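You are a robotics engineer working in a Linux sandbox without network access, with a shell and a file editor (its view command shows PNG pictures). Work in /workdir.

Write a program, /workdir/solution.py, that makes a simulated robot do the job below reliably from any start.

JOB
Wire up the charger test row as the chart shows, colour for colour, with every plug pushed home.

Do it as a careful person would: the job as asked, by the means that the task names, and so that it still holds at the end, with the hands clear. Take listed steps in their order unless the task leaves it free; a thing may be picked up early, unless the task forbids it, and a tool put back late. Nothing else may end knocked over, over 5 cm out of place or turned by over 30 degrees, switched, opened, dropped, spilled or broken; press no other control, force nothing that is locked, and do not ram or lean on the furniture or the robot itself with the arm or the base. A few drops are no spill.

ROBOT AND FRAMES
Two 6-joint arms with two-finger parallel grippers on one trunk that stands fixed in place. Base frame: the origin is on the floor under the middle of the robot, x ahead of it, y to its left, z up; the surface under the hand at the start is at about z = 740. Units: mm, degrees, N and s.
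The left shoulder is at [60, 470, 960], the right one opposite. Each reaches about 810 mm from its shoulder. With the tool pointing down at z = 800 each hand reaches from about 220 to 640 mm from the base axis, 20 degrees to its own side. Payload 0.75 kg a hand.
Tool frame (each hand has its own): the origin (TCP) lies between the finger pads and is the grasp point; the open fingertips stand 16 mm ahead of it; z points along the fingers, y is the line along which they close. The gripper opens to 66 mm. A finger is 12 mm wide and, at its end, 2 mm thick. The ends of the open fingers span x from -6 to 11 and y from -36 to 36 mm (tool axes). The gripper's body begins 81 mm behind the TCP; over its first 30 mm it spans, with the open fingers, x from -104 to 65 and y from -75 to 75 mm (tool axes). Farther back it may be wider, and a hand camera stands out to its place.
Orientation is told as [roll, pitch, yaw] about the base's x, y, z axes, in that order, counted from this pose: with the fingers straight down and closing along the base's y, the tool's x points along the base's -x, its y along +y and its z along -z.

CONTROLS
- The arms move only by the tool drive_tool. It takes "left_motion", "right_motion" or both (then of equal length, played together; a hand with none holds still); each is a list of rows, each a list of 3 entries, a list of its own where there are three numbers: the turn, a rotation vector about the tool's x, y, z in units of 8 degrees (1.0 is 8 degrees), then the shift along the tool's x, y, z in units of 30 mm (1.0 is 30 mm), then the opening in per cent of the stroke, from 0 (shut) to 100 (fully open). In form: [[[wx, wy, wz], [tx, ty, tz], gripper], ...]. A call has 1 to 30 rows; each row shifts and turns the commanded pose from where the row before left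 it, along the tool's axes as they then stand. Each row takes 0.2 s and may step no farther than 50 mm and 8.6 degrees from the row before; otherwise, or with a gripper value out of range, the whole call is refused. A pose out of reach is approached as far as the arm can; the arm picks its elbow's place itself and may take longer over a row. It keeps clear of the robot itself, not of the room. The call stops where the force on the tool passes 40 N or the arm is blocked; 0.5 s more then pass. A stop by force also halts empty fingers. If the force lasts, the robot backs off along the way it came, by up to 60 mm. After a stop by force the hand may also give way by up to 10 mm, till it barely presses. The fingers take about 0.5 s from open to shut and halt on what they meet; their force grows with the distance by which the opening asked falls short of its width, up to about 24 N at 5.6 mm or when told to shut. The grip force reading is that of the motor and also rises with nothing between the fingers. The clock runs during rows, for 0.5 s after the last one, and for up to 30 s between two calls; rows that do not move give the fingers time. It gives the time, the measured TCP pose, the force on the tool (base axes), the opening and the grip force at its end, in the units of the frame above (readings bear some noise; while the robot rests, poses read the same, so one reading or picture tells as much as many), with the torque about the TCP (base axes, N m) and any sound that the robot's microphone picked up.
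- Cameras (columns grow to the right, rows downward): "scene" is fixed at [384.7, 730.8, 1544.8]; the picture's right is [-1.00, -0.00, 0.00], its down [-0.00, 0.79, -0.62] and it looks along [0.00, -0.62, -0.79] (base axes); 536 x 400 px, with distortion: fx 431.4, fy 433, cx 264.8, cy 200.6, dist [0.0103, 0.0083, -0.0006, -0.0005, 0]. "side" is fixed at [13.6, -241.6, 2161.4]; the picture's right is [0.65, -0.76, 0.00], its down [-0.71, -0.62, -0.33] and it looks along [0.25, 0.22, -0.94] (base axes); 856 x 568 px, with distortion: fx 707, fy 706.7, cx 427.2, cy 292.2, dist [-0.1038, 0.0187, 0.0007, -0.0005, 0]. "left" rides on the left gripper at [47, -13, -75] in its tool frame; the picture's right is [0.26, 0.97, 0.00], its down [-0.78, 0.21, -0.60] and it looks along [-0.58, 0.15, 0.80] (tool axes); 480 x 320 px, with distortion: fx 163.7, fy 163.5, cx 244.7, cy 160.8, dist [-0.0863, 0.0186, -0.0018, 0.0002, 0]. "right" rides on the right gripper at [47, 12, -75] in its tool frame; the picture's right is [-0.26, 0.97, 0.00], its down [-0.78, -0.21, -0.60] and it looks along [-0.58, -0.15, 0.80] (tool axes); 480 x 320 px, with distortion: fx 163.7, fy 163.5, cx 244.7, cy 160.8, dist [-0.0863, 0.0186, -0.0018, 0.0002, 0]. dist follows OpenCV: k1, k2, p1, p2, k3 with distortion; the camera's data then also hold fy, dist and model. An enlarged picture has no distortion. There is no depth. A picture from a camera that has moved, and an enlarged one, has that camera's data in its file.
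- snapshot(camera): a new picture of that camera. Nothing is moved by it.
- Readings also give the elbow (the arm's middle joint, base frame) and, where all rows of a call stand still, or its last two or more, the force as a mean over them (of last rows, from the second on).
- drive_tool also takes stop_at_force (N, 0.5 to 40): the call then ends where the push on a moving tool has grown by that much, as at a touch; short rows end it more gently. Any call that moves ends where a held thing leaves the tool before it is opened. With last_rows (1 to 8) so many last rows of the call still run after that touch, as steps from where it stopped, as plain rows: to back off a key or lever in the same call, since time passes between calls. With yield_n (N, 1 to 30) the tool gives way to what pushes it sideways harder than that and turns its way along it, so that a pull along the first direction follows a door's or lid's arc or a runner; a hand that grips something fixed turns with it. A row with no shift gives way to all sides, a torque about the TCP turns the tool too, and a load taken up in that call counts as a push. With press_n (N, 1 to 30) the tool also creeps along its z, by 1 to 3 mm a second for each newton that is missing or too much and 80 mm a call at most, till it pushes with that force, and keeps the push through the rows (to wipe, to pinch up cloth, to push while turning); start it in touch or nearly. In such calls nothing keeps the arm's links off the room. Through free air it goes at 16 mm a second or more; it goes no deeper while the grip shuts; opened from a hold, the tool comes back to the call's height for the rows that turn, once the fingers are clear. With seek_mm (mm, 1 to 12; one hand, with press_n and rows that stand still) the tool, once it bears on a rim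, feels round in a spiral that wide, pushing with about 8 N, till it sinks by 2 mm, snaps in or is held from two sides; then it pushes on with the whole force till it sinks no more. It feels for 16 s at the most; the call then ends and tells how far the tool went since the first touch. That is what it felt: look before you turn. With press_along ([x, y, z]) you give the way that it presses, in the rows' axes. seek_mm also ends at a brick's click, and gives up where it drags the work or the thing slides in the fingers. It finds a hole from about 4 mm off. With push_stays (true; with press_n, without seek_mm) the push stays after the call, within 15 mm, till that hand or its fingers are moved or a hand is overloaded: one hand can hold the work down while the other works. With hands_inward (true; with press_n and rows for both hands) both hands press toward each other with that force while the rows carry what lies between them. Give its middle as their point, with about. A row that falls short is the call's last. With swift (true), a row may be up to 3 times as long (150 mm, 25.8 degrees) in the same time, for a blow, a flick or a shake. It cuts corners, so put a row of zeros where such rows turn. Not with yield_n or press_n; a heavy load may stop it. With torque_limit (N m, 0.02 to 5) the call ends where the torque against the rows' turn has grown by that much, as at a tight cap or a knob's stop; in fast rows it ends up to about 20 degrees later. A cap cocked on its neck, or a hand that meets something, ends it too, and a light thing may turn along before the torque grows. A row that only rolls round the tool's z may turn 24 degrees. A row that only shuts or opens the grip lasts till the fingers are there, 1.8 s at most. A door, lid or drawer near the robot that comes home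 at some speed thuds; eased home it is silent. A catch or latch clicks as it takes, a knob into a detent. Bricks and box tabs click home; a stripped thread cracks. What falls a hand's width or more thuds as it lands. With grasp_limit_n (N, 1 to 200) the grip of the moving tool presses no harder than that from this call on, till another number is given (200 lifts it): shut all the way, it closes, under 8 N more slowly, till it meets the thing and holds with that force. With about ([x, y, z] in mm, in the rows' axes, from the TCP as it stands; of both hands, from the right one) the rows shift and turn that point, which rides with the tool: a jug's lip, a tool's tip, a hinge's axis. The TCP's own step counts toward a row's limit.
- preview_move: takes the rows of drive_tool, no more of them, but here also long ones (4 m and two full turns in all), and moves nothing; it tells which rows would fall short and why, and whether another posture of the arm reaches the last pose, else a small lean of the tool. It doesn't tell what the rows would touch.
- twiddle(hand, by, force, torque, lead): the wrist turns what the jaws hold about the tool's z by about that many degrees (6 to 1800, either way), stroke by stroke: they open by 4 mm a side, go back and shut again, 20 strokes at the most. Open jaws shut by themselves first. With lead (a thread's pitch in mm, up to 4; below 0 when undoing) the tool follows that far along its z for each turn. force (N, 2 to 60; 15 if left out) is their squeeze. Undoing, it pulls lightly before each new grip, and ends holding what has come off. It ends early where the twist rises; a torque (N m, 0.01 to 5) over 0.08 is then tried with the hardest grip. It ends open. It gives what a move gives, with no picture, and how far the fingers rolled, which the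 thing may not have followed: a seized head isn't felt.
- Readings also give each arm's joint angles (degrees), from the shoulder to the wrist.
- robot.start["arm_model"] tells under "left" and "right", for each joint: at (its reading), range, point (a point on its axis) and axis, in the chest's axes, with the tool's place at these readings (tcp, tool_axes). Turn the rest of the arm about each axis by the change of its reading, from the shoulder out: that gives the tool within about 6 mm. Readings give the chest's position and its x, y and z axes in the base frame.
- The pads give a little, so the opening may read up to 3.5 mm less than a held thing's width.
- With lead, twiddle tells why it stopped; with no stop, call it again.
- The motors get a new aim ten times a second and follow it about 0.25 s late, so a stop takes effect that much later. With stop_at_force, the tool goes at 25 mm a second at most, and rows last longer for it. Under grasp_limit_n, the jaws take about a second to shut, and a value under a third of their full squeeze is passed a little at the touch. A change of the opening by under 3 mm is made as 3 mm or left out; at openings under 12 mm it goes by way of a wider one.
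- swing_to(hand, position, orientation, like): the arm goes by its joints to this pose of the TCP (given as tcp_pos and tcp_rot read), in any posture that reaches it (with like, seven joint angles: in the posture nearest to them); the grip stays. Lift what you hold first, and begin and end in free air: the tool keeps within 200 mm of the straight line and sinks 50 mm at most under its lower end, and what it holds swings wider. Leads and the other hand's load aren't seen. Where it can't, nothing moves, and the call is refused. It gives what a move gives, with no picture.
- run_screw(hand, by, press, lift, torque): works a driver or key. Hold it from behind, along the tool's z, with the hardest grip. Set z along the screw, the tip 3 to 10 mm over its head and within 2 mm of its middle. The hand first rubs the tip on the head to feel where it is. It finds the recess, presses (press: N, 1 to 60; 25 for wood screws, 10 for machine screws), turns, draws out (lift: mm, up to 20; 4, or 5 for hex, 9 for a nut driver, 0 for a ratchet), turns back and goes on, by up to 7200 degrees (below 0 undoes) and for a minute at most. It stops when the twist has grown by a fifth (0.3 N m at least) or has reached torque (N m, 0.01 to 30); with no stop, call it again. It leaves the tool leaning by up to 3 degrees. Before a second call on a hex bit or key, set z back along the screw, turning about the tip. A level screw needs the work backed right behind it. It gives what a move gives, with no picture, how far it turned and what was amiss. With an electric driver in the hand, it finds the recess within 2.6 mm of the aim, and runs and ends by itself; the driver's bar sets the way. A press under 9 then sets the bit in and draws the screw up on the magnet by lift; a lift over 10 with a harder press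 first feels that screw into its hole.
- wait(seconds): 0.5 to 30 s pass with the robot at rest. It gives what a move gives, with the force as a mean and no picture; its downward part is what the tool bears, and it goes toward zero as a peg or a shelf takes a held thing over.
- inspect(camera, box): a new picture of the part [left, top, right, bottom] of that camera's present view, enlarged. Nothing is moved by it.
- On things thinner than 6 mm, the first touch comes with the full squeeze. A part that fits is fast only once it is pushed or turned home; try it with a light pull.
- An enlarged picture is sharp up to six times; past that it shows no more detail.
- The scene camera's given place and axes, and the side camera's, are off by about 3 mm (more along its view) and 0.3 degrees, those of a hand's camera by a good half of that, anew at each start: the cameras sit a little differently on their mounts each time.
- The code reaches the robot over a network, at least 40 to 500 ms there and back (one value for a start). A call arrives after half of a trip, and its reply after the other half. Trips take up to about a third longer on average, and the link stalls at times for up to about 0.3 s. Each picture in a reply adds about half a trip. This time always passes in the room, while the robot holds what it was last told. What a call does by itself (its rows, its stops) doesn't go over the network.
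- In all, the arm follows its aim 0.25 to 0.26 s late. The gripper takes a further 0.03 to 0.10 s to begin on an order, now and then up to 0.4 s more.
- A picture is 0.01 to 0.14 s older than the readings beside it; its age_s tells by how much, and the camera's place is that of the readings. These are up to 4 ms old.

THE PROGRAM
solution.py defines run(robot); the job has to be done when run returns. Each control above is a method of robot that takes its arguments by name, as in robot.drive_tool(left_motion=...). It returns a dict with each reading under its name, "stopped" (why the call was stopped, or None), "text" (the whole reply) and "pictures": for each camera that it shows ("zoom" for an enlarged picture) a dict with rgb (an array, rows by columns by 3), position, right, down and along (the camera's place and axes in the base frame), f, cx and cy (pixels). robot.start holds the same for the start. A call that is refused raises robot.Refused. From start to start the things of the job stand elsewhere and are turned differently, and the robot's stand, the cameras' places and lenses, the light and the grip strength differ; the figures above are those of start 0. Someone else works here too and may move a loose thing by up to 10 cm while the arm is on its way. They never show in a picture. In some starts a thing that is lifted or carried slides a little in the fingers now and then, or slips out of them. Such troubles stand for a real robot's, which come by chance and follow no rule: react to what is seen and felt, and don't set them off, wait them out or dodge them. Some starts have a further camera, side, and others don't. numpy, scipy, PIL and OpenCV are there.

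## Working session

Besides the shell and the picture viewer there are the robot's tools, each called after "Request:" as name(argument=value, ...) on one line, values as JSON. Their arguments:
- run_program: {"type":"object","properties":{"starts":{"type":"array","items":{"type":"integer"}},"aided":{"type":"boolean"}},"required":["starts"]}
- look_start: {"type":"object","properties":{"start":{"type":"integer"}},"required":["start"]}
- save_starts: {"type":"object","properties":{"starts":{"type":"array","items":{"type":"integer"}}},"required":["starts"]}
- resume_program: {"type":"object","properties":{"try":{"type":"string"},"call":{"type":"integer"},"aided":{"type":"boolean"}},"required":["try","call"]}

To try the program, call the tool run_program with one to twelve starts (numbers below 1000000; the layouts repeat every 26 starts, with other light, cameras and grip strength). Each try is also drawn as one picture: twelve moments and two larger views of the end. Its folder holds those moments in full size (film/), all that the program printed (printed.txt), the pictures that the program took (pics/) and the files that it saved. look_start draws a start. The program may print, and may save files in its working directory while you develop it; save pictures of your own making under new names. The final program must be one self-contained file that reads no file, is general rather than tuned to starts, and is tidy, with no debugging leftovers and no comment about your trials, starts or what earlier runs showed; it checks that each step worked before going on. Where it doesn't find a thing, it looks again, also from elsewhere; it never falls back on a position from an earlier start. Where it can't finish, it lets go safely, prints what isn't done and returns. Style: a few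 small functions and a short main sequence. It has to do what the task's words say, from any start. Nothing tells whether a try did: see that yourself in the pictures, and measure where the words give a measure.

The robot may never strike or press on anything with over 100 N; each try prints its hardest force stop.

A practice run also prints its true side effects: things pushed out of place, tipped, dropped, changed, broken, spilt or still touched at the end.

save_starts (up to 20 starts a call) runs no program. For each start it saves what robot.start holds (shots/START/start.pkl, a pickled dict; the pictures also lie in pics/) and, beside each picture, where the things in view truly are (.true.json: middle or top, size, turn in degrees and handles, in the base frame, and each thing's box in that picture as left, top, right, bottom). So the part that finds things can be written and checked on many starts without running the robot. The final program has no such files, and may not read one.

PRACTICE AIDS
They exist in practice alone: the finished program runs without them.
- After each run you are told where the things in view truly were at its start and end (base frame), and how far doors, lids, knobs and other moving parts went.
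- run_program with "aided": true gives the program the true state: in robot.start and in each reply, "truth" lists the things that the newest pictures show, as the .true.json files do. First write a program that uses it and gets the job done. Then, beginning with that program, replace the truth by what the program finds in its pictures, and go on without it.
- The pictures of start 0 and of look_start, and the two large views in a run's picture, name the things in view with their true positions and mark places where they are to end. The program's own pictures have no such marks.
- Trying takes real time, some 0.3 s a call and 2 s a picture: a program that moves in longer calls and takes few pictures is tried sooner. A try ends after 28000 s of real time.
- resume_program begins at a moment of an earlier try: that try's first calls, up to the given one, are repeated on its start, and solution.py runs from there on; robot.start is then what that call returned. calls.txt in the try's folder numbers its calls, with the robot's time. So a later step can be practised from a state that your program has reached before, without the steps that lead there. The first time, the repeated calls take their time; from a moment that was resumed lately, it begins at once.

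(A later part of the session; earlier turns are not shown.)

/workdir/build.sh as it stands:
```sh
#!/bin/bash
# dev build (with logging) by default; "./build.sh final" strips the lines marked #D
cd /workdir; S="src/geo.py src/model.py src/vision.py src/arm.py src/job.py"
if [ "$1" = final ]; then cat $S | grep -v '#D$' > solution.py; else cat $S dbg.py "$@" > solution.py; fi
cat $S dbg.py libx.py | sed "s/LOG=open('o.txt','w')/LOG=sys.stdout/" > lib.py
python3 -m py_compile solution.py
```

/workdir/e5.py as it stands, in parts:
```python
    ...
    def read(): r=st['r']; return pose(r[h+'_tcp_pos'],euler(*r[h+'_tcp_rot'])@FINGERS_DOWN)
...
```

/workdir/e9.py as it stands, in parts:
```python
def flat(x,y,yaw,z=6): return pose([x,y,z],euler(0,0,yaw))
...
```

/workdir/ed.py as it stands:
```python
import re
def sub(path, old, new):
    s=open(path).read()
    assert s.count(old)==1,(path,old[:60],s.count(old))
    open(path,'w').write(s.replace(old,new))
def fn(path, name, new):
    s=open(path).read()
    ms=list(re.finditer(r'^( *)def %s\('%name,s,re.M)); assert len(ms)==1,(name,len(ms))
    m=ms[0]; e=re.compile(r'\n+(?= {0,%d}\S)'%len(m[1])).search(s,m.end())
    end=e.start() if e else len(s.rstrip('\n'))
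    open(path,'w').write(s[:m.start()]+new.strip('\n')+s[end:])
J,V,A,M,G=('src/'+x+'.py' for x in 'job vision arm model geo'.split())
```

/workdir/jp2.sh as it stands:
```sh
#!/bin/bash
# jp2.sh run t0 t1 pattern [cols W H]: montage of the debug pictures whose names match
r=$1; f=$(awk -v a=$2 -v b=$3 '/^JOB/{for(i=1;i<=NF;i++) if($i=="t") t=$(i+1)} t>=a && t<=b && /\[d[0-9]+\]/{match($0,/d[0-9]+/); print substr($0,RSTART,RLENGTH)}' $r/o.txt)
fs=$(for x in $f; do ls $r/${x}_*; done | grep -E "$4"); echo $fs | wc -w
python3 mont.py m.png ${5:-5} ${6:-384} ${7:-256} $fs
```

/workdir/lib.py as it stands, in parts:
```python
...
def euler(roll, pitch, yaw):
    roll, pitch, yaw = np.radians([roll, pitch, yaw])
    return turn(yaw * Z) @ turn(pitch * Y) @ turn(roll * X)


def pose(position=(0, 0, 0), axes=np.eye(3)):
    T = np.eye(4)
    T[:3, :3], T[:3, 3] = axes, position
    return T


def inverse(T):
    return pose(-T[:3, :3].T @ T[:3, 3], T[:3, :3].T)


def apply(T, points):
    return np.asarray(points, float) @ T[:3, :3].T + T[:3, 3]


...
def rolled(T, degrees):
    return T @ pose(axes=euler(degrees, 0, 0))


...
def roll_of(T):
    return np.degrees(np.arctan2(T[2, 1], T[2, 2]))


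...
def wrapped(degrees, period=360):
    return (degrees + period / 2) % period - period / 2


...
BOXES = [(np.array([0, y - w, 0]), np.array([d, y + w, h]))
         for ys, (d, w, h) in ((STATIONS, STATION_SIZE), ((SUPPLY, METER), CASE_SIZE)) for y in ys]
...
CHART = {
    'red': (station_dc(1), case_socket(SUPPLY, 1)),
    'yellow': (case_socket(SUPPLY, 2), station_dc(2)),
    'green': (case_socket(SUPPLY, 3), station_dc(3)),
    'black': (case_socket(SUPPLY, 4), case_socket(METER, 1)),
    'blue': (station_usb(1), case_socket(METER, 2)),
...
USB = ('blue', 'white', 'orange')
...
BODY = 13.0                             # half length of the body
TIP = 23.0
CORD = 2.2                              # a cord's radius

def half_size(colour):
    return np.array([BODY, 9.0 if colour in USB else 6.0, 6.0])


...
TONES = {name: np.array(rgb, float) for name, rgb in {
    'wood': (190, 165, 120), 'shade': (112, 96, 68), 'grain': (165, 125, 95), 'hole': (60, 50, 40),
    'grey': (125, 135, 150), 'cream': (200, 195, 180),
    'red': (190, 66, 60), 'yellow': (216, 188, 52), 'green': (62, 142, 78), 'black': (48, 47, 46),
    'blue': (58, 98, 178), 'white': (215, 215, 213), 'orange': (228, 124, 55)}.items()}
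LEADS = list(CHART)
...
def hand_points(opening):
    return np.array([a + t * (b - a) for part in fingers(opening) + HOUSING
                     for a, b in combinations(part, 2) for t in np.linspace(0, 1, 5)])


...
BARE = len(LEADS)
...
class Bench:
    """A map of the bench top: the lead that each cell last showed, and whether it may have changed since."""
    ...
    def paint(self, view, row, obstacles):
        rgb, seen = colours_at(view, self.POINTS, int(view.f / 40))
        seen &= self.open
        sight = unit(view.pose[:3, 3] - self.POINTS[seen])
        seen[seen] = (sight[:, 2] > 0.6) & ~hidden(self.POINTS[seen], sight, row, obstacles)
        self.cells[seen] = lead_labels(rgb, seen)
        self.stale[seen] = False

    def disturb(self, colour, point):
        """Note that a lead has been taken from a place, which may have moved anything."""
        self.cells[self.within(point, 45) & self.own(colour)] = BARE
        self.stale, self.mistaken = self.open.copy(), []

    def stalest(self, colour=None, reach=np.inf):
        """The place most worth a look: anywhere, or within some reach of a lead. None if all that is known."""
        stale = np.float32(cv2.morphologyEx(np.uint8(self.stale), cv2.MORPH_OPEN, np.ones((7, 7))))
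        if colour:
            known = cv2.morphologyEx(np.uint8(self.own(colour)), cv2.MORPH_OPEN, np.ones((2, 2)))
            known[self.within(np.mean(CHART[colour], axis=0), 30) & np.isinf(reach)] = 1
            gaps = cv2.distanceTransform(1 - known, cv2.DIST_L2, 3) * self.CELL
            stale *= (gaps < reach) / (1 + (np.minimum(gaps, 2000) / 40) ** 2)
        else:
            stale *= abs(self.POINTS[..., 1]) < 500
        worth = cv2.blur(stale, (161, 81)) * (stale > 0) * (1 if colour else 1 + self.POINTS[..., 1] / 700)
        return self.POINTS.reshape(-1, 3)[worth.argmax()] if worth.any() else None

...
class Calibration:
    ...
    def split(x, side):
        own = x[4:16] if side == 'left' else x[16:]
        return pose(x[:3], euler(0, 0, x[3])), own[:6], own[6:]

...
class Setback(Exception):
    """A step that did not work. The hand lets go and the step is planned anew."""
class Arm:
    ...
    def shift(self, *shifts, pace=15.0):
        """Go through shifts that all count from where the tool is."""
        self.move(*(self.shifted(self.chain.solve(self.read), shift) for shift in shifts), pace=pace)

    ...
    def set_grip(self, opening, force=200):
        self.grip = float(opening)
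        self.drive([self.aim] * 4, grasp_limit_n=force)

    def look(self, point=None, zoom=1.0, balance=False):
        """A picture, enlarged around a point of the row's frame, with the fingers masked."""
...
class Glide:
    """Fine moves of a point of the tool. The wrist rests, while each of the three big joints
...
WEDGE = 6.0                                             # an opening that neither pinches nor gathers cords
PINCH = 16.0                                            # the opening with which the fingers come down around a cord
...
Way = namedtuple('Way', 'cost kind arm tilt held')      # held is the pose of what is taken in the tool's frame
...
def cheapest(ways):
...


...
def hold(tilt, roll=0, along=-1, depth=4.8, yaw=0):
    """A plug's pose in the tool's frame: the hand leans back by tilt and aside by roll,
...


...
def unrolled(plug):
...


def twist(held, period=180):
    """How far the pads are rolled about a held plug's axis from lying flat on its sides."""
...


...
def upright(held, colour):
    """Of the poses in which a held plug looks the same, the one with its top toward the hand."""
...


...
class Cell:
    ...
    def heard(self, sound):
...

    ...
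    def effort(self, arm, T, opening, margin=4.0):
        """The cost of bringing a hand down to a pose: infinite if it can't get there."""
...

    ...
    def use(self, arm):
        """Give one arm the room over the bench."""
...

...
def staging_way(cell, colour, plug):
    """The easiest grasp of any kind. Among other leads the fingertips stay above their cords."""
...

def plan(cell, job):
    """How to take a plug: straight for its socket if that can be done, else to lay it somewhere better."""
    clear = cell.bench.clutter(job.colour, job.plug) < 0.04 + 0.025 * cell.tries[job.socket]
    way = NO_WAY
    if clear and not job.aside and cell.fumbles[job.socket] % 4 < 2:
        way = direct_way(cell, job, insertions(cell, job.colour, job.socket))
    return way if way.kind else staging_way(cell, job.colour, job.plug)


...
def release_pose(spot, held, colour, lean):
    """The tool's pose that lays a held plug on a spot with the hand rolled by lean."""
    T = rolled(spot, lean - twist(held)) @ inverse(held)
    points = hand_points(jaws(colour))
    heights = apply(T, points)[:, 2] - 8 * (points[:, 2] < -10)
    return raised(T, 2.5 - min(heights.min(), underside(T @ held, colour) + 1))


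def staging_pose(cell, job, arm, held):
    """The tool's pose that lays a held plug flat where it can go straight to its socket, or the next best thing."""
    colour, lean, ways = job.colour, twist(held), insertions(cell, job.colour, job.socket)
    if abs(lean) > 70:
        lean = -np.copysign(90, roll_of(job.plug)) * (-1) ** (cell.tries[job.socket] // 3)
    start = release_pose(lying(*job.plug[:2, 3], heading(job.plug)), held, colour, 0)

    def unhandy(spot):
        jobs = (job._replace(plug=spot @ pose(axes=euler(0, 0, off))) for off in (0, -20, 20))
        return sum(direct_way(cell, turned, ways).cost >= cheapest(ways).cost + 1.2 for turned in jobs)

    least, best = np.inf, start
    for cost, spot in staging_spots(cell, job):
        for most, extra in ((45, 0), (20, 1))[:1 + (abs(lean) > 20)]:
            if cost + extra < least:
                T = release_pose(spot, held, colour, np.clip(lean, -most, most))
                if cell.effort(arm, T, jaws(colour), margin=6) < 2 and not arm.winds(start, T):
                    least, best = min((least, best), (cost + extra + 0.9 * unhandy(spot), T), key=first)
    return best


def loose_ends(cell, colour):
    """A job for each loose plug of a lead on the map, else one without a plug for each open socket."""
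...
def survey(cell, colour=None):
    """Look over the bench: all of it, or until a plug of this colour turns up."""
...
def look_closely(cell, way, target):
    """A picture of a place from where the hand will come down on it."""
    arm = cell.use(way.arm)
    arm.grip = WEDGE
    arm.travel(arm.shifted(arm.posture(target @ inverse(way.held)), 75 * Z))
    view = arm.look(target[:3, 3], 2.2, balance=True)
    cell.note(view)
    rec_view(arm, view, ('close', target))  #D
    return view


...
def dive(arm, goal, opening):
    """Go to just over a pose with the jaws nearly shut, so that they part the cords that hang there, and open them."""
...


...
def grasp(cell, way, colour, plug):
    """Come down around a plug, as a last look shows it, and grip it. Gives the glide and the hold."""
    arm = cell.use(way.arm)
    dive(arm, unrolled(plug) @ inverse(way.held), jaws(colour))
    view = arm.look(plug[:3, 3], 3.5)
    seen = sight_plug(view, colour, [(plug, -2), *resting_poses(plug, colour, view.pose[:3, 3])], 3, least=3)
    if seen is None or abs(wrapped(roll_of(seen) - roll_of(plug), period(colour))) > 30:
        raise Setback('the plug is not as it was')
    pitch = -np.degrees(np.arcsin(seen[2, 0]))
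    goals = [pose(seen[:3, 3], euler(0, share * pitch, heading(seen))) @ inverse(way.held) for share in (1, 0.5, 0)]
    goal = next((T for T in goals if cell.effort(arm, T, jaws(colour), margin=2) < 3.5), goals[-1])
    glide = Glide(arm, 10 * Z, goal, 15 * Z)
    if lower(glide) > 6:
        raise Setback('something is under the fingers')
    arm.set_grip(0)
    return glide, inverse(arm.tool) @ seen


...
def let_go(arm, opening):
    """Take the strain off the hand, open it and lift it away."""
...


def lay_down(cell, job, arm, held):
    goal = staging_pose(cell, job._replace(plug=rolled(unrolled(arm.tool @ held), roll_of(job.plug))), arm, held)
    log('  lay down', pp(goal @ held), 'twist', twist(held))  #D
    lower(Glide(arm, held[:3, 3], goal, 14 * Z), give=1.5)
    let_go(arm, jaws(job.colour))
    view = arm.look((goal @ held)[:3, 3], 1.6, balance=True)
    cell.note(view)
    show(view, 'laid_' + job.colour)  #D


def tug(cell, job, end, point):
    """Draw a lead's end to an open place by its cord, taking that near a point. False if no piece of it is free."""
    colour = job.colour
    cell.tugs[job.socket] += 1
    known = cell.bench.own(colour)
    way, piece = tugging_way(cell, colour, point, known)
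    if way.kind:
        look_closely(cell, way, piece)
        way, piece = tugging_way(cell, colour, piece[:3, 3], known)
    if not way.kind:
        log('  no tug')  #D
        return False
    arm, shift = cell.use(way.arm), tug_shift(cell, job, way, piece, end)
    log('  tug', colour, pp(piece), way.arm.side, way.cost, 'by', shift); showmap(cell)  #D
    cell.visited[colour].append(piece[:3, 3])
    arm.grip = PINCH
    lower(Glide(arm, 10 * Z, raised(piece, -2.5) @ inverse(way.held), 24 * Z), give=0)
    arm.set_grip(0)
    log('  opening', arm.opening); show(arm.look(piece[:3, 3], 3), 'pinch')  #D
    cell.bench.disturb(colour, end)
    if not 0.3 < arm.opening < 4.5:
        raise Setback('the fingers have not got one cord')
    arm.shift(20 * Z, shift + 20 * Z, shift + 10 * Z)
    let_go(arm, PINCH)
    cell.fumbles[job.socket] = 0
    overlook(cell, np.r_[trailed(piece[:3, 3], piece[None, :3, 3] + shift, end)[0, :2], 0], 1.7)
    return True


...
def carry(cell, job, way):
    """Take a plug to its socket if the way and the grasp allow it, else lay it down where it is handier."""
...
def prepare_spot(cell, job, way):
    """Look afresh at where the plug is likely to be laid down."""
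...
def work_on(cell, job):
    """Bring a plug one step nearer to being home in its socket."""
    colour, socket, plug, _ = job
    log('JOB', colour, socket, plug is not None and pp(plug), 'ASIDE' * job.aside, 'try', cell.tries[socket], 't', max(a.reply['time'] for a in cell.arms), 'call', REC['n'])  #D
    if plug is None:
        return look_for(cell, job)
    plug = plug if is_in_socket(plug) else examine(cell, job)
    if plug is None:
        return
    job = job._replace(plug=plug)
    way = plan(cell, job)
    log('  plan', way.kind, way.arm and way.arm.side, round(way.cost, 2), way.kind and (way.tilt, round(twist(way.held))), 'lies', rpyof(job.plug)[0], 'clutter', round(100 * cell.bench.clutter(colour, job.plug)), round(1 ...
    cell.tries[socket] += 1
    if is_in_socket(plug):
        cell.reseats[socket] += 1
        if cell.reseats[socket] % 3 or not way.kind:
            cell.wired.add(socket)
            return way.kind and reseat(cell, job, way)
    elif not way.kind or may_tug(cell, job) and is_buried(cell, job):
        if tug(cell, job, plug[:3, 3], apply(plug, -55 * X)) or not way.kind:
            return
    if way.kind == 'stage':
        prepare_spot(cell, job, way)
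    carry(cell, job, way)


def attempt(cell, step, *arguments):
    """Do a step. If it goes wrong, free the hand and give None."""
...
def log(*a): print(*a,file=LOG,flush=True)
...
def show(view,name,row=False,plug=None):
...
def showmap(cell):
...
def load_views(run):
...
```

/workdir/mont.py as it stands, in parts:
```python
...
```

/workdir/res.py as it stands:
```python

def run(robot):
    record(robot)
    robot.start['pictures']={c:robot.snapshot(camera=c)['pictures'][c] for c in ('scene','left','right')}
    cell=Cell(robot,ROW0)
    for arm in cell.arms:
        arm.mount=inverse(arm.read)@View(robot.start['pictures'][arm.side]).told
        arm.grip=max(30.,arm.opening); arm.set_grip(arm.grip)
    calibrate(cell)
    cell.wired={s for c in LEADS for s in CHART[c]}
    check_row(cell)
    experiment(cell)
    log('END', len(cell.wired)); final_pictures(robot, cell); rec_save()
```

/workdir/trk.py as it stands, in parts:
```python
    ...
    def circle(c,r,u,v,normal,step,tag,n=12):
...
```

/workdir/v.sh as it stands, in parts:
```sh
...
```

```bash
cd /workdir && cat > p2.py <<'E'
from ed import *
fn(J,'jaws','''
def jaws(colour, held=np.eye(4)):
    """The opening with which the fingers come down around a plug's body, or its neck if it is to be held there."""
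    return PINCH if apply(inverse(held), 12 * Z)[0] < NECK + 4 else 2 * half_size(colour)[1] + 11
''')
sub(M,"TIP = 23.0\n","TIP, NECK = 23.0, -20.5                 # where it ends, and where it can be held behind the body\n")
sub(J,'''def plan(cell, job):''','''def turning_way(cell, job):
    """The easiest grasp at the round neck of a plug on its side, with the hand rolled so that it can lay it flat."""
    ways, side = [], (-1) ** cell.tries[job.socket]
    for arm, tilt, roll, yaw in product(cell.arms, (-8, 4, 14), (-32, -24, 24, 32), (0, 180)):
        held = hold(tilt, roll, NECK, 3 + abs(roll) / 5 + abs(tilt) / 10, yaw)
        left = abs(wrapped(roll_of(job.plug) - roll, 180))
        cost = cell.effort(arm, unrolled(job.plug) @ inverse(held), PINCH) if left < 80 else np.inf
        ways.append(Way(cost + left / 15 + abs(tilt) / 30 + (roll * side < 0), 'turn', arm, tilt, held))
    return cheapest(way for way in ways if way.cost < 9)


def plan(cell, job):''')
sub(J,'''    return way if way.kind else staging_way(cell, job.colour, job.plug)''','''    if job.colour in USB and abs(roll_of(job.plug)) > 50 and cell.fumbles[job.socket] % 4 < 2:
        way = turning_way(cell, job)
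    return way if way.kind else staging_way(cell, job.colour, job.plug)''')
sub(J,"    points = hand_points(jaws(colour))\n","    points = hand_points(jaws(colour, held))\n")
sub(J,'''    if abs(lean) > 70:
        lean = -np.copysign(90, roll_of(job.plug)) * (-1) ** (cell.tries[job.socket] // 3)
''','')
sub(J,"if cell.effort(arm, T, jaws(colour), margin=6) < 2","if cell.effort(arm, T, jaws(colour, held), margin=6) < 2")
sub(J,"((45, 0), (20, 1))[:1 + (abs(lean) > 20)]","((45, 0), (20, min(abs(lean) - 20, 25) / 10))[:1 + (abs(lean) > 20)]")
sub(J,'''    arm = cell.use(way.arm)
    dive(arm, unrolled(plug) @ inverse(way.held), jaws(colour))''','''    arm, opening = cell.use(way.arm), jaws(colour, way.held)
    dive(arm, unrolled(plug) @ inverse(way.held), opening)''')
sub(J,"if cell.effort(arm, T, jaws(colour), margin=2) < 3.5","if cell.effort(arm, T, opening, margin=2) < 3.5")
sub(J,"    let_go(arm, jaws(job.colour))\n    view","    let_go(arm, jaws(job.colour, held))\n    view")
sub(J,'''def tug(cell, job, end, point):''','''def turn_over(cell, job, way):
    """Take a plug that lies on its side by the neck and lay it flat."""
    cell.fumbles[job.socket] += 1
    _, held = grasp(cell, way, job.colour, job.plug)
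    cell.bench.disturb(job.colour, job.plug[:3, 3])
    log('  opening', way.arm.opening); show(way.arm.look(job.plug[:3, 3], 3), 'pinch')  #D
    if not 0.3 < way.arm.opening < 9:
        raise Setback('the fingers have not got the neck')
    way.arm.shift(30 * Z)
    cell.fumbles[job.socket] = 0
    lay_down(cell, job, way.arm, held)


def tug(cell, job, end, point):''')
sub(J,'''    if way.kind == 'stage':
        prepare_spot(cell, job, way)
    carry(cell, job, way)''','''    if way.kind != 'insert':
        prepare_spot(cell, job, way)
    (turn_over if way.kind == 'turn' else carry)(cell, job, way)''')
sub(V,"gaps = cv2.distanceTransform(1 - known, cv2.DIST_L2, 3) * self.CELL","gaps = np.minimum(cv2.distanceTransform(1 - known, cv2.DIST_L2, 3), 1000) * self.CELL")
sub(V,"(np.minimum(gaps, 2000) / 40)","(gaps / 40)")
E
python3 p2.py; grep -m1 '^row' runs/027_start11/o.txt runs/027_start8/o.txt; cat > x1.py <<'E'
ROW0=pose([ROWX,ROWY,740],euler(0,0,-6))
def experiment(cell):
    survey(cell,COL); showmap(cell)
    for _ in range(4):
        jobs=loose_ends(cell,COL)
        if not jobs or cell.heard('pop'): break
        attempt(cell,work_on,jobs[0])
E

```

```text
runs/027_start11/o.txt:row scene 0.5129438638687134 [ 665.4 -161.5  740. ] [0. 0. 4.]
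runs/027_start8/o.txt:row scene 1.0385798215866089 [524.9 -74.9 740. ] [ 0.   0.  -6.5]
```

```bash
cd /workdir && cat > rs.sh <<'E'
#!/bin/bash
# rs.sh run colour [experiment file]: build the resume harness for a run's row
r=$(grep '^cal' $1/o.txt | tail -1 | python3 -c "
import sys,re
a=re.findall(r'\[([^\]]*)\]',sys.stdin.read())[-2].split(); print(a[0]+','+a[1])")
sed "s/ROWX,ROWY/$r/; s/COL/'$2'/g" ${3:-x1.py} > xx.py; ./build.sh res.py xx.py; head -1 xx.py
E
chmod +x rs.sh; grep '^row' runs/027_start11/o.txt; grep '^cal' runs/027_start11/o.txt | tail -4 | cut -c1-200; ./rs.sh runs/027_start11 white; grep '^row' runs/027*/o.txt | awk '{print $1,$2,$3}' | cut -c10-45 | tr '\n' ';'
```

```text
row scene 0.5129438638687134 [ 665.4 -161.5  740. ] [0. 0. 4.]
row side 1.312699317932129 [475.5  21.3 740. ] [ 0.   0.  -6.5]
cal right (147, 0.94) [-0.28 -0.1  -0.1   0.79 -0.66  1.06] [484.2  21.5 739.7] [ 0.   0.  -6.5]
cal right (220, 0.73) [ 0.2   0.07 -0.18 -0.08 -0.74  2.27] [485.   21.4 739.5] [ 0.   0.  -6.4]
cal right (332, 0.69) [-0.09  0.19 -0.26 -0.08 -1.03  1.79] [486.1  22.7 739. ] [ 0.   0.  -6.2]
cal right (154, 0.97) [-0.16  0.23 -0.32  0.09 -1.05  1.52] [486.3  22.7 739.2] [ 0.   0.  -6.2]
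ROW0=pose([486.3,22.7,740],euler(0,0,-6))
start10/o.txt:row scene 1.1019320487;start11/o.txt:row scene 0.5129438638;start11/o.txt:row side 1.31269931793;start12/o.txt:row scene 0.7885242104;start12/o.txt:row side 1.35785889625;start13/o.txt:row scene 0.8862611055;start13/o.txt:row side 1.14988887310;start14/o.txt:row scene 1.1044399738;start15/o.txt:row scene 1.3439831733;start16/o.txt:row scene 0.8790947198;start16/o.txt:row side 1.10284829139;start17/o.txt:row scene 1.0073766708;start18/o.txt:row scene 1.3803293704;start4/o.txt:row scene 0.97474944591;start4/o.txt:row side 1.417215347290;start8/o.txt:row scene 1.03857982158;start9/o.txt:row scene 1.28988635540;
```

Request:
resume_program(try="027_start11", call=1498)

```text
start 11: the program ran to its end; ended at 2366 s after 78 calls; force stops 5, the hardest at 40 N; side effects: none; picture: runs/028_start11/film.png
truly, at the start (base frame, mm): red lead middle [475.0, 325.0, 744.0]; red plug middle [519.0, 482.0, 746.0], turned -16.0 degrees; red plug middle [424.0, 171.0, 747.0], turned 159.0 degrees; yellow lead middle [326.0, -187.0, 743.0]; yellow plug middle [323.0, -19.0, 746.0], turned 1.0 degrees; yellow plug middle [329.0, -355.0, 746.0], turned -179.0 degrees; green lead middle [310.0, 2.0, 742.0]; green plug middle [370.0, 312.0, 746.0], turned -11.0 degrees; green plug middle [250.0, -308.0, 746.0], turned 169.0 degrees; black lead middle [358.0, -14.0, 743.0]; black plug middle [369.0, 185.0, 746.0], turned -3.0 degrees; black plug middle [347.0, -212.0, 746.0], turned 177.0 degrees; blue lead middle [225.0, 46.0, 742.0]; blue plug middle [268.0, 359.0, 746.0], turned -8.0 degrees; blue plug middle [182.0, -266.0, 746.0], turned 172.0 degrees; white lead middle [441.0, 228.0, 743.0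]
truly, at the end (base frame, mm): red lead middle [412.0, 313.0, 763.0]; red plug middle [502.0, 369.0, 770.0], turned 84.0 degrees; red plug middle [489.0, 244.0, 774.0], turned 111.0 degrees; yellow lead middle [404.0, 101.0, 775.0]; yellow plug middle [485.0, 203.0, 774.0], turned -91.0 degrees; yellow plug middle [469.0, 52.0, 770.0], turned -95.0 degrees; green lead middle [351.0, -47.0, 763.0]; green plug middle [481.0, 165.0, 774.0], turned -96.0 degrees; green plug middle [436.0, -264.0, 770.0], turned -96.0 degrees; black lead middle [382.0, 18.0, 769.0]; black plug middle [475.0, 125.0, 773.0], turned -95.0 degrees; black plug middle [456.0, -74.0, 774.0], turned -96.0 degrees; blue lead middle [352.0, 111.0, 762.0]; blue plug middle [496.0, 314.0, 808.0], turned -93.0 degrees; blue plug middle [451.0, -114.0, 774.0], turned -97.0 degrees; white lead middle [373.0, -19.0, 772.0]
```

```bash
cd /workdir; grep -vE '^(cal|CHECK|    [lgp] )' runs/028_start11/o.txt | tail -50 | cut -c1-170
```

```text
  look [ -22.   -319.     48.95] right
    [d001]
  look [ -22.  -159.5   33.9] right
    [d002]
  look [ -14.  -179.5   33.9] right
    [d003]
LOST white (0.0, -179.5, 33.9) False
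  look [-22.     0.    48.95] left
    [d004]
  look [-22.  159.5  33.9] left
    [d005]
  look [-14.   99.5  33.9] left
    [d006]
  look [-22.   319.    48.95] left
    [d007]
  look [-63.75 -96.75   6.  ] right
    [d008]
    [d009] map {'red': 0, 'yellow': 0, 'green': 0, 'black': 0, 'blue': 0, 'white': 1, 'orange': 0}
JOB white (0.0, -179.5, 33.9) [-115.8 -165.8    6. ] [  0.   0. -30.]  try 0 t 2306.7 call 42
  sight white [-116.1 -165.3    7.2] [ 89.9  -0.8 -20.9] 47 0.94 merit 26.7 under -1.9
    [d010]
  plan turn right 5.01 (14, 24) lies 89.9 clutter 0 0
  sight white [-117.  -164.5    7.9] [ 90.4   0.2 -20.7] 38 0.79 merit 23.7 under -1.2
    [d011]
  lowered [-0.49  1.05  1.  ] [0.47 0.04 0.62]
  opening 9.7
    [d012]
  SETBACK outer the fingers have not got the neck
JOB white (0.0, -179.5, 33.9) False  try 1 t 2333.3 call 57
  look [-68.25 -51.75   6.  ] right
    [d013]
JOB white (0.0, -179.5, 33.9) [-111.8 -170.2    6. ] [  0.   0. -30.]  try 1 t 2339.4 call 59
  sight white [-113.2 -168.1    7.4] [ 90.3  -0.9 -21.8] 47 0.92 merit 27.4 under -1.8
    [d014]
  plan turn right 4.26 (4, -32) lies -89.7 clutter 0 0
  sight white [-112.5 -168.     7.7] [-91.8   0.8 -22.7] 20 0.91 merit 13.5 under -1.5
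    [d015]
  lowered [ 0.05  0.   -0.11] [-0.36  0.9  -0.11]
  opening 5.7
    [d016]
  lay down [-115.7 -170.2  159.8] [-59.8  -0.  -22.8] twist 59.77852673306364
  SETBACK outer out of reach
JOB white (0.0, -179.5, 33.9) False  try 2 t 2362.8 call 75
  look [-63.75 -56.25   6.  ] right
    [d017]
END 13
    [d018] map {'red': 0, 'yellow': 0, 'green': 0, 'black': 0, 'blue': 0, 'white': 1, 'orange': 0}
```

```bash
cd /workdir && python3 mont.py m.png 3 480 320 runs/028_start11/d01[0-24-6]_*
```

```text
(no output)
```

View /workdir/m.png

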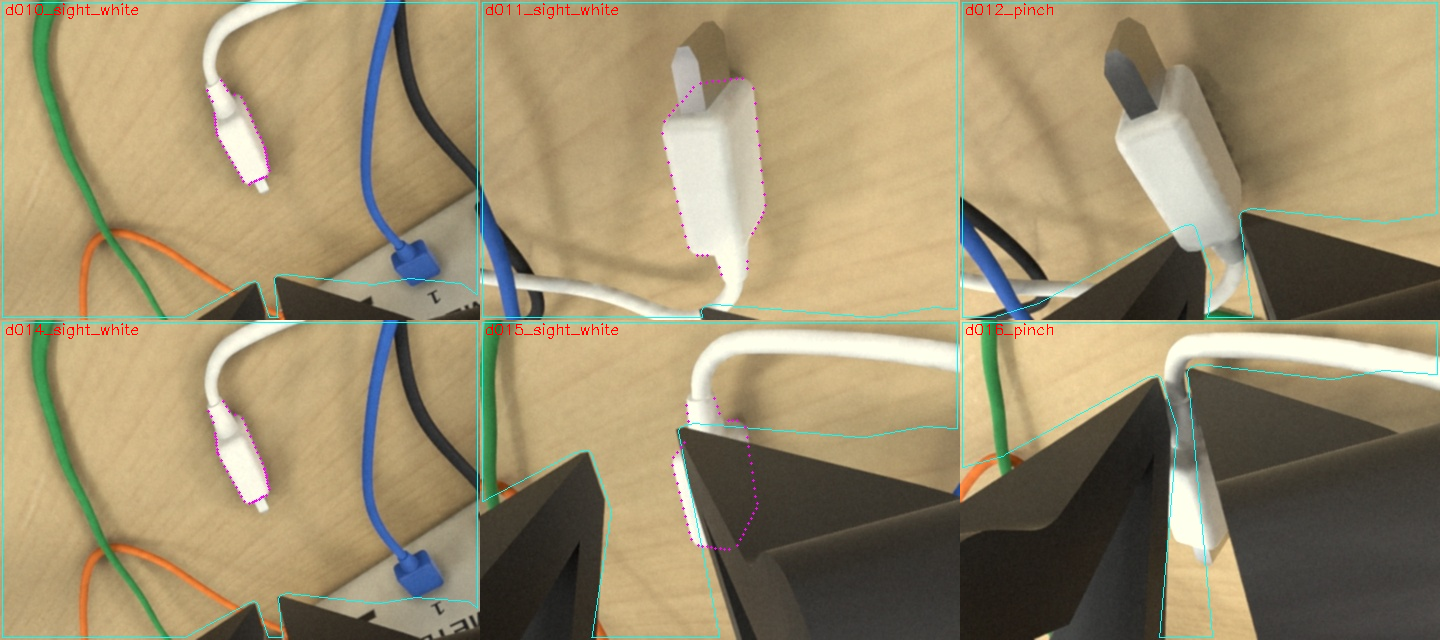

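```bash
cd /workdir && cat > p3.py <<'E'
from ed import *
sub(M,"TIP, NECK = 23.0, -20.5 ","TIP, NECK = 23.0, -21.5 ")
sub(J,"product(cell.arms, (-8, 4, 14), (-32, -24, 24, 32), (0, 180)):\n        held = hold(tilt, roll, NECK, 3 + abs(roll) / 5 + abs(tilt) / 10, yaw)",
 "product(cell.arms, (0, 10, 20), (-32, -24, 24, 32), (0, 180)):\n        held = hold(-tilt if yaw else tilt, roll, NECK, 3 + abs(roll) / 5 + tilt / 10, yaw)")
sub(J,"left / 15 + abs(tilt) / 30 +","left / 15 + abs(tilt - 10) / 30 +")
sub(J,"    lay_down(cell, job, way.arm, held)\n\n\ndef tug","    lay_down(cell, job, way.arm, upright(held, job.colour))\n\n\ndef tug")
fn(J,'dive','''
def dive(way, plug, opening):
    """Go to just over a plug with the jaws nearly shut, so that they part the cords that hang there, and open them."""
    way.arm.grip = WEDGE
    Glide(way.arm, 10 * Z, plug @ inverse(way.held), 24 * rolled(plug, twist(way.held))[:3, 2])
    way.arm.set_grip(opening)
''')
sub(J,"dive(arm, unrolled(plug) @ inverse(way.held), opening)","dive(way, unrolled(plug), opening)")
sub(J,"    if not 0.3 < way.arm.opening < 9:","    if not 0.3 < way.arm.opening < 8:")
E
python3 p3.py; sed -i 's/range(4)/range(5)/' x1.py; ./rs.sh runs/027_start11 white
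```

```text
ROW0=pose([486.3,22.7,740],euler(0,0,-6))
```

Request:
resume_program(try="027_start11", call=1498)

```text
start 11: the program ran to its end; ended at 2582 s after 228 calls; force stops 0; side effects: none; picture: runs/029_start11/film.png
truly, at the start (base frame, mm): red lead middle [475.0, 325.0, 744.0]; red plug middle [519.0, 482.0, 746.0], turned -16.0 degrees; red plug middle [424.0, 171.0, 747.0], turned 159.0 degrees; yellow lead middle [326.0, -187.0, 743.0]; yellow plug middle [323.0, -19.0, 746.0], turned 1.0 degrees; yellow plug middle [329.0, -355.0, 746.0], turned -179.0 degrees; green lead middle [310.0, 2.0, 742.0]; green plug middle [370.0, 312.0, 746.0], turned -11.0 degrees; green plug middle [250.0, -308.0, 746.0], turned 169.0 degrees; black lead middle [358.0, -14.0, 743.0]; black plug middle [369.0, 185.0, 746.0], turned -3.0 degrees; black plug middle [347.0, -212.0, 746.0], turned 177.0 degrees; blue lead middle [225.0, 46.0, 742.0]; blue plug middle [268.0, 359.0, 746.0], turned -8.0 degrees; blue plug middle [182.0, -266.0, 746.0], turned 172.0 degrees; white lead middle [441.0, 228.0, 743.0]
truly, at the end (base frame, mm): red lead middle [412.0, 313.0, 763.0]; red plug middle [502.0, 369.0, 770.0], turned 84.0 degrees; red plug middle [489.0, 244.0, 774.0], turned 111.0 degrees; yellow lead middle [408.0, 97.0, 775.0]; yellow plug middle [484.0, 203.0, 774.0], turned -91.0 degrees; yellow plug middle [469.0, 52.0, 770.0], turned -95.0 degrees; green lead middle [354.0, -48.0, 763.0]; green plug middle [481.0, 165.0, 774.0], turned -96.0 degrees; green plug middle [436.0, -264.0, 770.0], turned -96.0 degrees; black lead middle [384.0, 15.0, 769.0]; black plug middle [475.0, 125.0, 773.0], turned -95.0 degrees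; black plug middle [456.0, -74.0, 773.0], turned -96.0 degrees; blue lead middle [353.0, 115.0, 762.0]; blue plug middle [496.0, 314.0, 808.0], turned -93.0 degrees; blue plug middle [451.0, -113.0, 774.0], turned -97.0 degrees; white lead middle [403.0, -36.0, 778.0]
```

```bash
cd /workdir; grep -vE '^(cal|CHECK|    [lgp] |  look|    \[d)' runs/029_start11/o.txt | tail -40 | cut -c1-150
```

```text
  plan stage right 1.06 (5, 12) lies 48.4 clutter 0 0
  sight white [-115.2 -173.3    9.4] [49.5 -0.6 -5.6] 50 1.0 merit 33.5 under -0.6
  lowered [-0.03 -0.46 -1.  ] [-0.2  -1.24  0.2 ]
  held white [-1.6 -0.2 13. ] [-144.1   -4.4 -179.5] 38 0.93 merit 19.5 open 20.0 moved [ 0.31 -1.31  1.18 -1.63 -1.27 -0.39]
  lay down [-100.  -160.    15.8] [ 0. -0. 30.] twist -35.91280715423696
  lowered [ 0.82  0.27 -0.21] [-0.65 -1.25  0.69]
JOB white (0.0, -179.5, 33.9) [ -96.2 -173.2    6. ] [0. 0. 0.]  try 2 t 2374.3 call 85
  sight white [-100.6 -173.8    9.4] [49.2  0.5  1.5] 49 1.0 merit 28.6 under -0.6
  plan stage right 0.91 (5, 22) lies 49.2 clutter 0 0
  sight white [-100.5 -173.6    9.6] [50.2 -0.1  1.8] 51 1.0 merit 33.8 under -0.3
  lowered [0.73 0.51 0.87] [-2.68 -2.22 -3.46]
  held white [-0.2  0.8 18. ] [-169.9   -6.7 -179.9] 25 0.78 merit 9.9 open 17.3 moved [  0.71   1.82  -2.68 -17.94   1.64  -0.66]
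  lay down [-140.  -180.     7.5] [-0.  0. 30.] twist -10.078902399651085
  lowered [0.65 1.   1.07] [-0.23 -2.77 -2.74]
JOB white (0.0, -179.5, 33.9) [-142.8 -159.8    6. ] [0. 0. 0.]  try 3 t 2411.1 call 109
  sight white [-140.3 -160.1    8.8] [40.4  0.4  7.6] 50 1.0 merit 29.1 under -0.9
  plan insert right 2.3 (30, 20) lies 40.4 clutter 0 0
  sight white [-139.6 -160.3    9.3] [39.9  0.4  7.8] 48 0.96 merit 30.3 under -0.4
  lowered [0.14 1.23 0.94] [-1.05 -1.98 -2.59]
  held white [-1.6 -0.7 19.3] [ 177.4  -31.1 -178.1] 23 0.61 merit 6.8 open 17.0 moved [  2.01   0.92  -1.47 -21.29   0.88  -1.59]
  settle [-140.9 -160.     6. ] [0.  0.  7.6] twist 1.6862187623418663 step [ 2.88 -0.55 -3.57 -1.69  1.09 -1.58]
  lowered [-0.04 -0.05  0.02] [-0.72 -1.15 -2.39]
  held white [-5.6 -0.7 15.3] [-177.6  -31.9  179.4] 15 0.75 merit 7.6 open 17.0 moved [ 1.45 -0.03  0.77  1.14  2.26  0.78]
  insert cost 0.5355657375139724 roll 0
  cal (184, 0.59) [ 55.4  23.9 104.4 -42.6  45.8  88.8]
  held white [-5.8 -0.5 15.6] [-177.8  -32.4  179.6] 15 0.75 merit 8.2 open 17.0 moved [ 0.41 -0.01 -0.15 -0.13  0.42 -0.19]
  socket 12 0.86 [-0.56  0.42 -0.39]
  entered [ 4.6  -0.12 -0.06]
  EASED [-32.1  -6.7  -4.8]
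  held white [-5.9 -0.1 15.5] [ 179.8  -39.7 -179.7] 14 0.88 merit 7.1 open 16.7 moved [-0.02  0.4   0.11 -1.9   7.34 -0.75]
  socket 14 1.0 [-0.57  0.51 -0.47]
  held white [-5.7 -0.2 15.6] [ 179.9  -38.8 -179.8] 14 0.88 merit 8.3 open 16.7 moved [-0.08 -0.05 -0.11  0.01 -0.95  0.07]
  socket 14 1.0 [-0.54  0.69 -0.47]
  entered [3.73 1.15 1.17]
  held white [-5.6 -0.3 15.6] [-179.9  -38.1 -179.8] 14 0.82 merit 8.4 open 16.7 moved [-0.06 -0.11 -0.11  0.24 -0.69  0.05]
  socket 11 0.79 [-0.33  0.74 -0.39]
  entered [ 5.14  0.08 -0.48]
  HEARD snap right 2575.8
HOME white (0.0, -179.5, 33.9)
END 14
```

```bash
cd /workdir && grep -vE '^(cal|CHECK|    [lgp] |  look|    \[d)' runs/029_start11/o.txt | head -11 | cut -c1-150; python3 mont.py m.png 4 480 320 $(ls runs/029_start11/d0* | grep -E 'pinch|laid|lifted' | head -8)
```

```text
LOST white (0.0, -179.5, 33.9) False
JOB white (0.0, -179.5, 33.9) [-115.8 -165.8    6. ] [  0.   0. -30.]  try 0 t 2306.6 call 42
  sight white [-115.7 -165.1    7.3] [ 89.7  -0.8 -20.9] 46 0.92 merit 27.3 under -1.9
  plan turn right 5.22 (20, 24) lies 89.7 clutter 0 0
  sight white [-114.8 -165.4    8.2] [ 89.9  -0.3 -21. ] 33 0.89 merit 19.4 under -0.9
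  lowered [-0.74 -0.38 -0.01] [-0.31  0.76  1.39]
  opening 5.1
  lay down [-100.  -200.    22.1] [21.1 -0.  -0. ] twist -66.10753827756342
  lowered [-0.    1.18  0.85] [-1.11 -1.87  0.16]
JOB white (0.0, -179.5, 33.9) False  try 1 t 2337.6 call 62
JOB white (0.0, -179.5, 33.9) [-112.8 -174.8    6. ] [  0.   0. -10.]  try 1 t 2340.6 call 64
```

View /workdir/m.png

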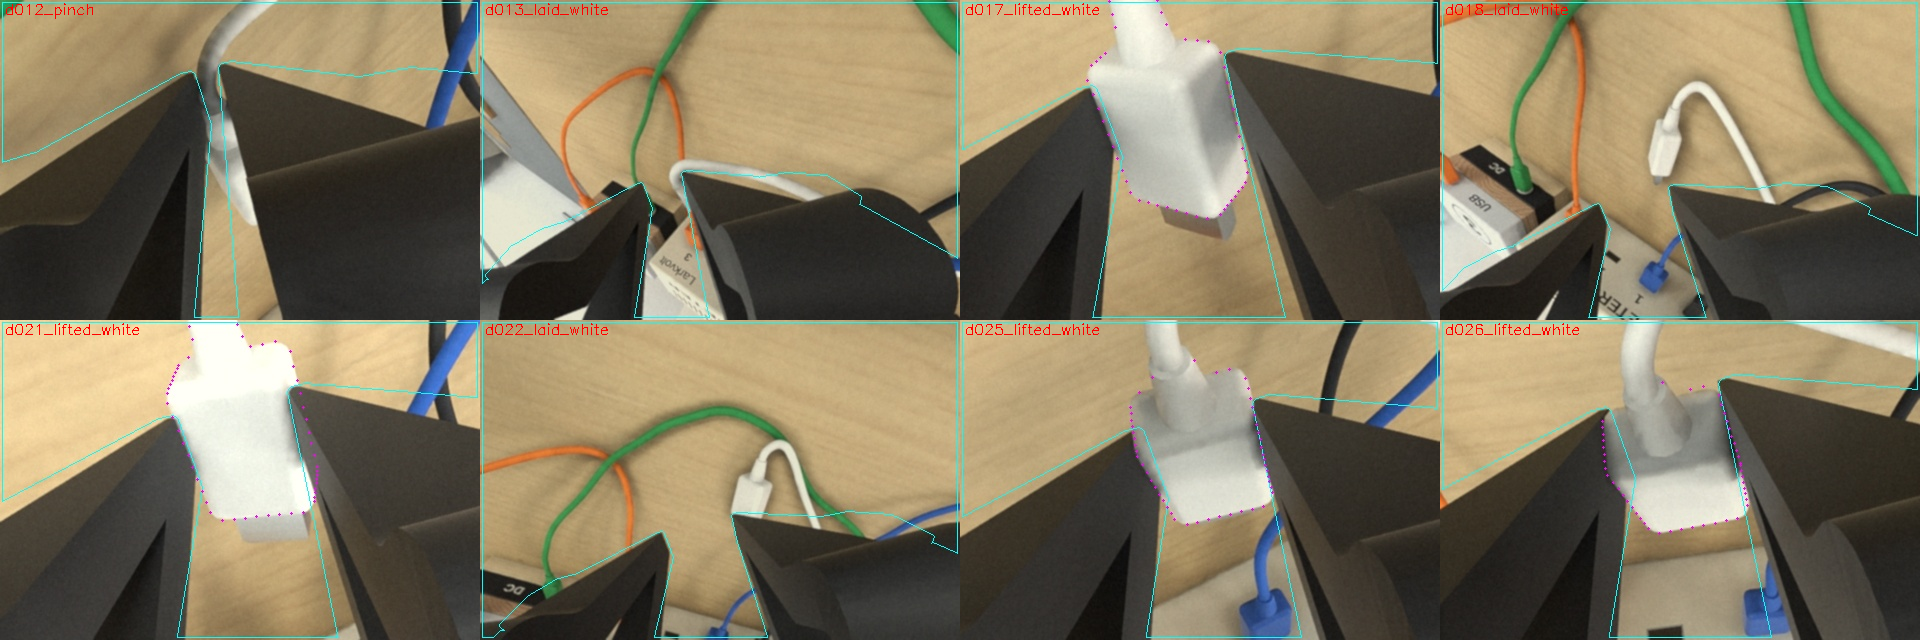

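```bash
cd /workdir && ./v.sh runs/027_start12 110 | head -24; ./jp2.sh runs/027_start12 0 1100 'map' 3 640 224
```

```text
yellow 179 [-138 -28 90]#0 t74|stage R 0 (20, 0) r 0 cl 0 0|lay down [-160 60 30] tw -0
yellow 179 [-160 62 40]#1 t117|insert L 0 (30, 0) r 0 cl 0 0|HOME
yellow 27 [-177 -68 -90]#0 t185|stage R 0 (5, 0) r -0 cl 6 0|lay down [-140 -40 -30] tw -1
yellow 27 [-144 -48 -70]#1 t228|insert L 1 (30, 0) r -2 cl 0 0|STOP force|HOME
orange -219 [-57 -79 90] ASIDE#0 t304|stage R 0 (20, 0) r 0 cl 0 0|lay down [-100 -160 90] tw 0
red 219 [-92 70 -90] ASIDE#0 t351|stage L 0 (20, 0) r 1 cl 0 0|lay down [-120 200 -90] tw -1
black 99 [-42 278 80]#0 t394|stage L 1 (20, -12) r 0 cl 0 0|lay down [-240 160 90] tw -0
black -99 [-81 -26 -100]#0 t438|stage R 1 (20, 0) r 0 cl 0 0|lay down [-120 -120 -60] tw -4
red 219 [-159 97 -80] ASIDE#1 t489|stage L 0 (20, 0) r 15 cl 0 0|lay down [-100 220 0] tw 1
black -99 [-107 -81 -90]#1 t534|stage R 0 (5, 0) r -1 cl 0 0|lay down [-140 -120 -60] tw -0
black -99 [-143 -124 -90]#2 t582|insert R 0 (20, 0) r -1 cl 0 0|HOME
black 99 [-206 214 100]#1 t655|stage L 0 (20, -12) r -40 cl 18 2|SETBACK outer another lead has come up with t
black 99 [-206 212 100]#2 t689|stage L 0 (20, -12) r -43 cl 19 0|tug black [-102 30 -72] L 10 by [-15 -57 0]
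black 99 [-178 170 100]#3 t736|stage L 0 (20, 0) r 8 cl 17 14|tug black [-105 -84 -30] R 3 by [30 -51 0]|SETBA
black 99 [-178 155 -90]#4 t790|insert L 0 (30, 0) r 2 cl 10 0|HOME
red 346 [-125 261 70]#0 t849|insert L 0 (25, 0) r 2 cl 0 0|HOME
red 219 [-108 154 -100]#2 t900|stage L 0 (20, 0) r -11 cl 34 41|tug red [-83 230 66] L 3 by [-50 86 0]|SETBACK
red 219 [-108 157 -100]#3 t936|stage L 0 (20, 0) r -9 cl 31 40|tug red [-72 257 78] L 3 by [-70 70 0]|SETBACK 
red 219 [-110 155 -100]#4 t972|stage L 0 (20, 0) r -10 cl 28 40|tug red [-80 231 66] L 4 by [-50 86 0]|SETBACK
red 219 [-110 159 -100]#5 t1009|stage L 0 (20, 0) r -10 cl 30 41|SETBACK outer the fingers are empty
blue -139 [-160 -247 -50]#0 t1051|insert R 0 (30, 0) r 1 cl 0 0|HOME
blue 292 [-218 374 90]#0 t1119|insert L 0 (30, 0) r -0 cl 0 0|HOME
orange -346 [-27 -481 -70]#0 t1188|insert R 0 (25, 0) r 1 cl 0 0|HOME
6
```

View /workdir/m.png

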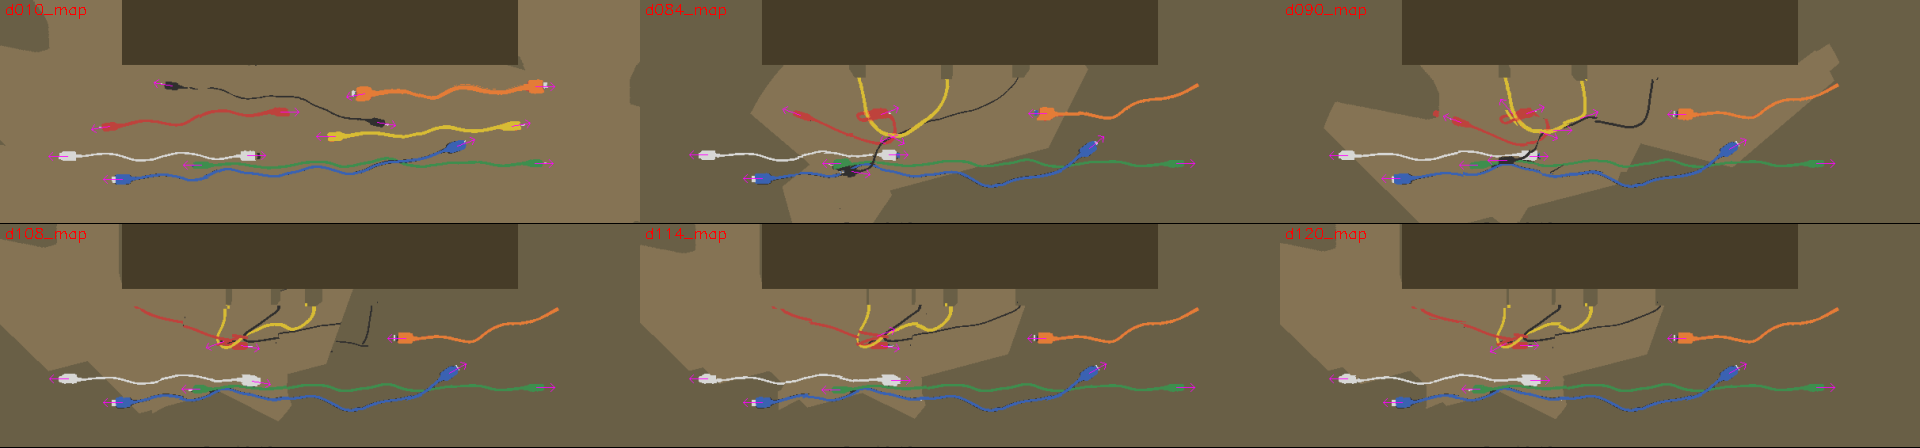

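```bash
cd /workdir && cat > mp.py <<'E'
"""mp.py run first last [cols]: the map before each job"""
from lib import *
import re
run,a,b=sys.argv[1],int(sys.argv[2]),int(sys.argv[3]); cols=int(sys.argv[4]) if len(sys.argv)>4 else 3
jobs=[re.match(r'JOB (\w+) \(0.0, ([-\d.]+).*?\) (\[.*?\]|False).* try (\d+) t (\d+).* call (\d+)',l) for l in open(run+'/o.txt') if l.startswith('JOB')]
Vs=load_views(run); bench=Bench(Vs[0].rec['row']); ims=[]; k=0
for i,m in enumerate(jobs[:b+1]):
    n=int(m[6]); bench.stale[:]=True
    while k<len(Vs) and Vs[k].rec['n']<=n:
        if Vs[k].rec['tag'][0] in('survey',): bench.paint(Vs[k],Vs[k].rec['row'],BOXES)
        k+=1
    if i<a: continue
    pal=np.array([TONES[c][::-1] for c in LEADS]+[TONES['wood'][::-1]*0.75],np.uint8); im=pal[bench.cells].copy(); im[bench.stale&(bench.cells==BARE)]=(75,105,120); im[~bench.open]=(40,60,70)
    px=lambda x,y:(int((606-y)/1.5),int((120-x)/1.5))
    for c in LEADS:
        for s in CHART[c]: cv2.circle(im,px(6,s[1]),4,tuple(map(int,TONES[c][::-1])),-1)
    if m[3]!='False': cv2.circle(im,px(*map(float,m[3][1:-1].split()[:2])),16,(255,0,255),1)
    im=im[68:270,50:760].copy(); cv2.putText(im,f'{i} {m[1]} {float(m[2]):.0f} t{m[5]}'+' A'*('ASIDE' in m[0]),(3,195),0,0.55,(255,255,255),1); ims.append(cv2.copyMakeBorder(im,1,1,1,1,0))
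while len(ims)%cols: ims.append(ims[0]*0)
cv2.imwrite('m.png',np.vstack([np.hstack(ims[i:i+cols]) for i in range(0,len(ims),cols)]))
E
python3 mp.py runs/027_start4 0 23
```

```text
(no output)
```

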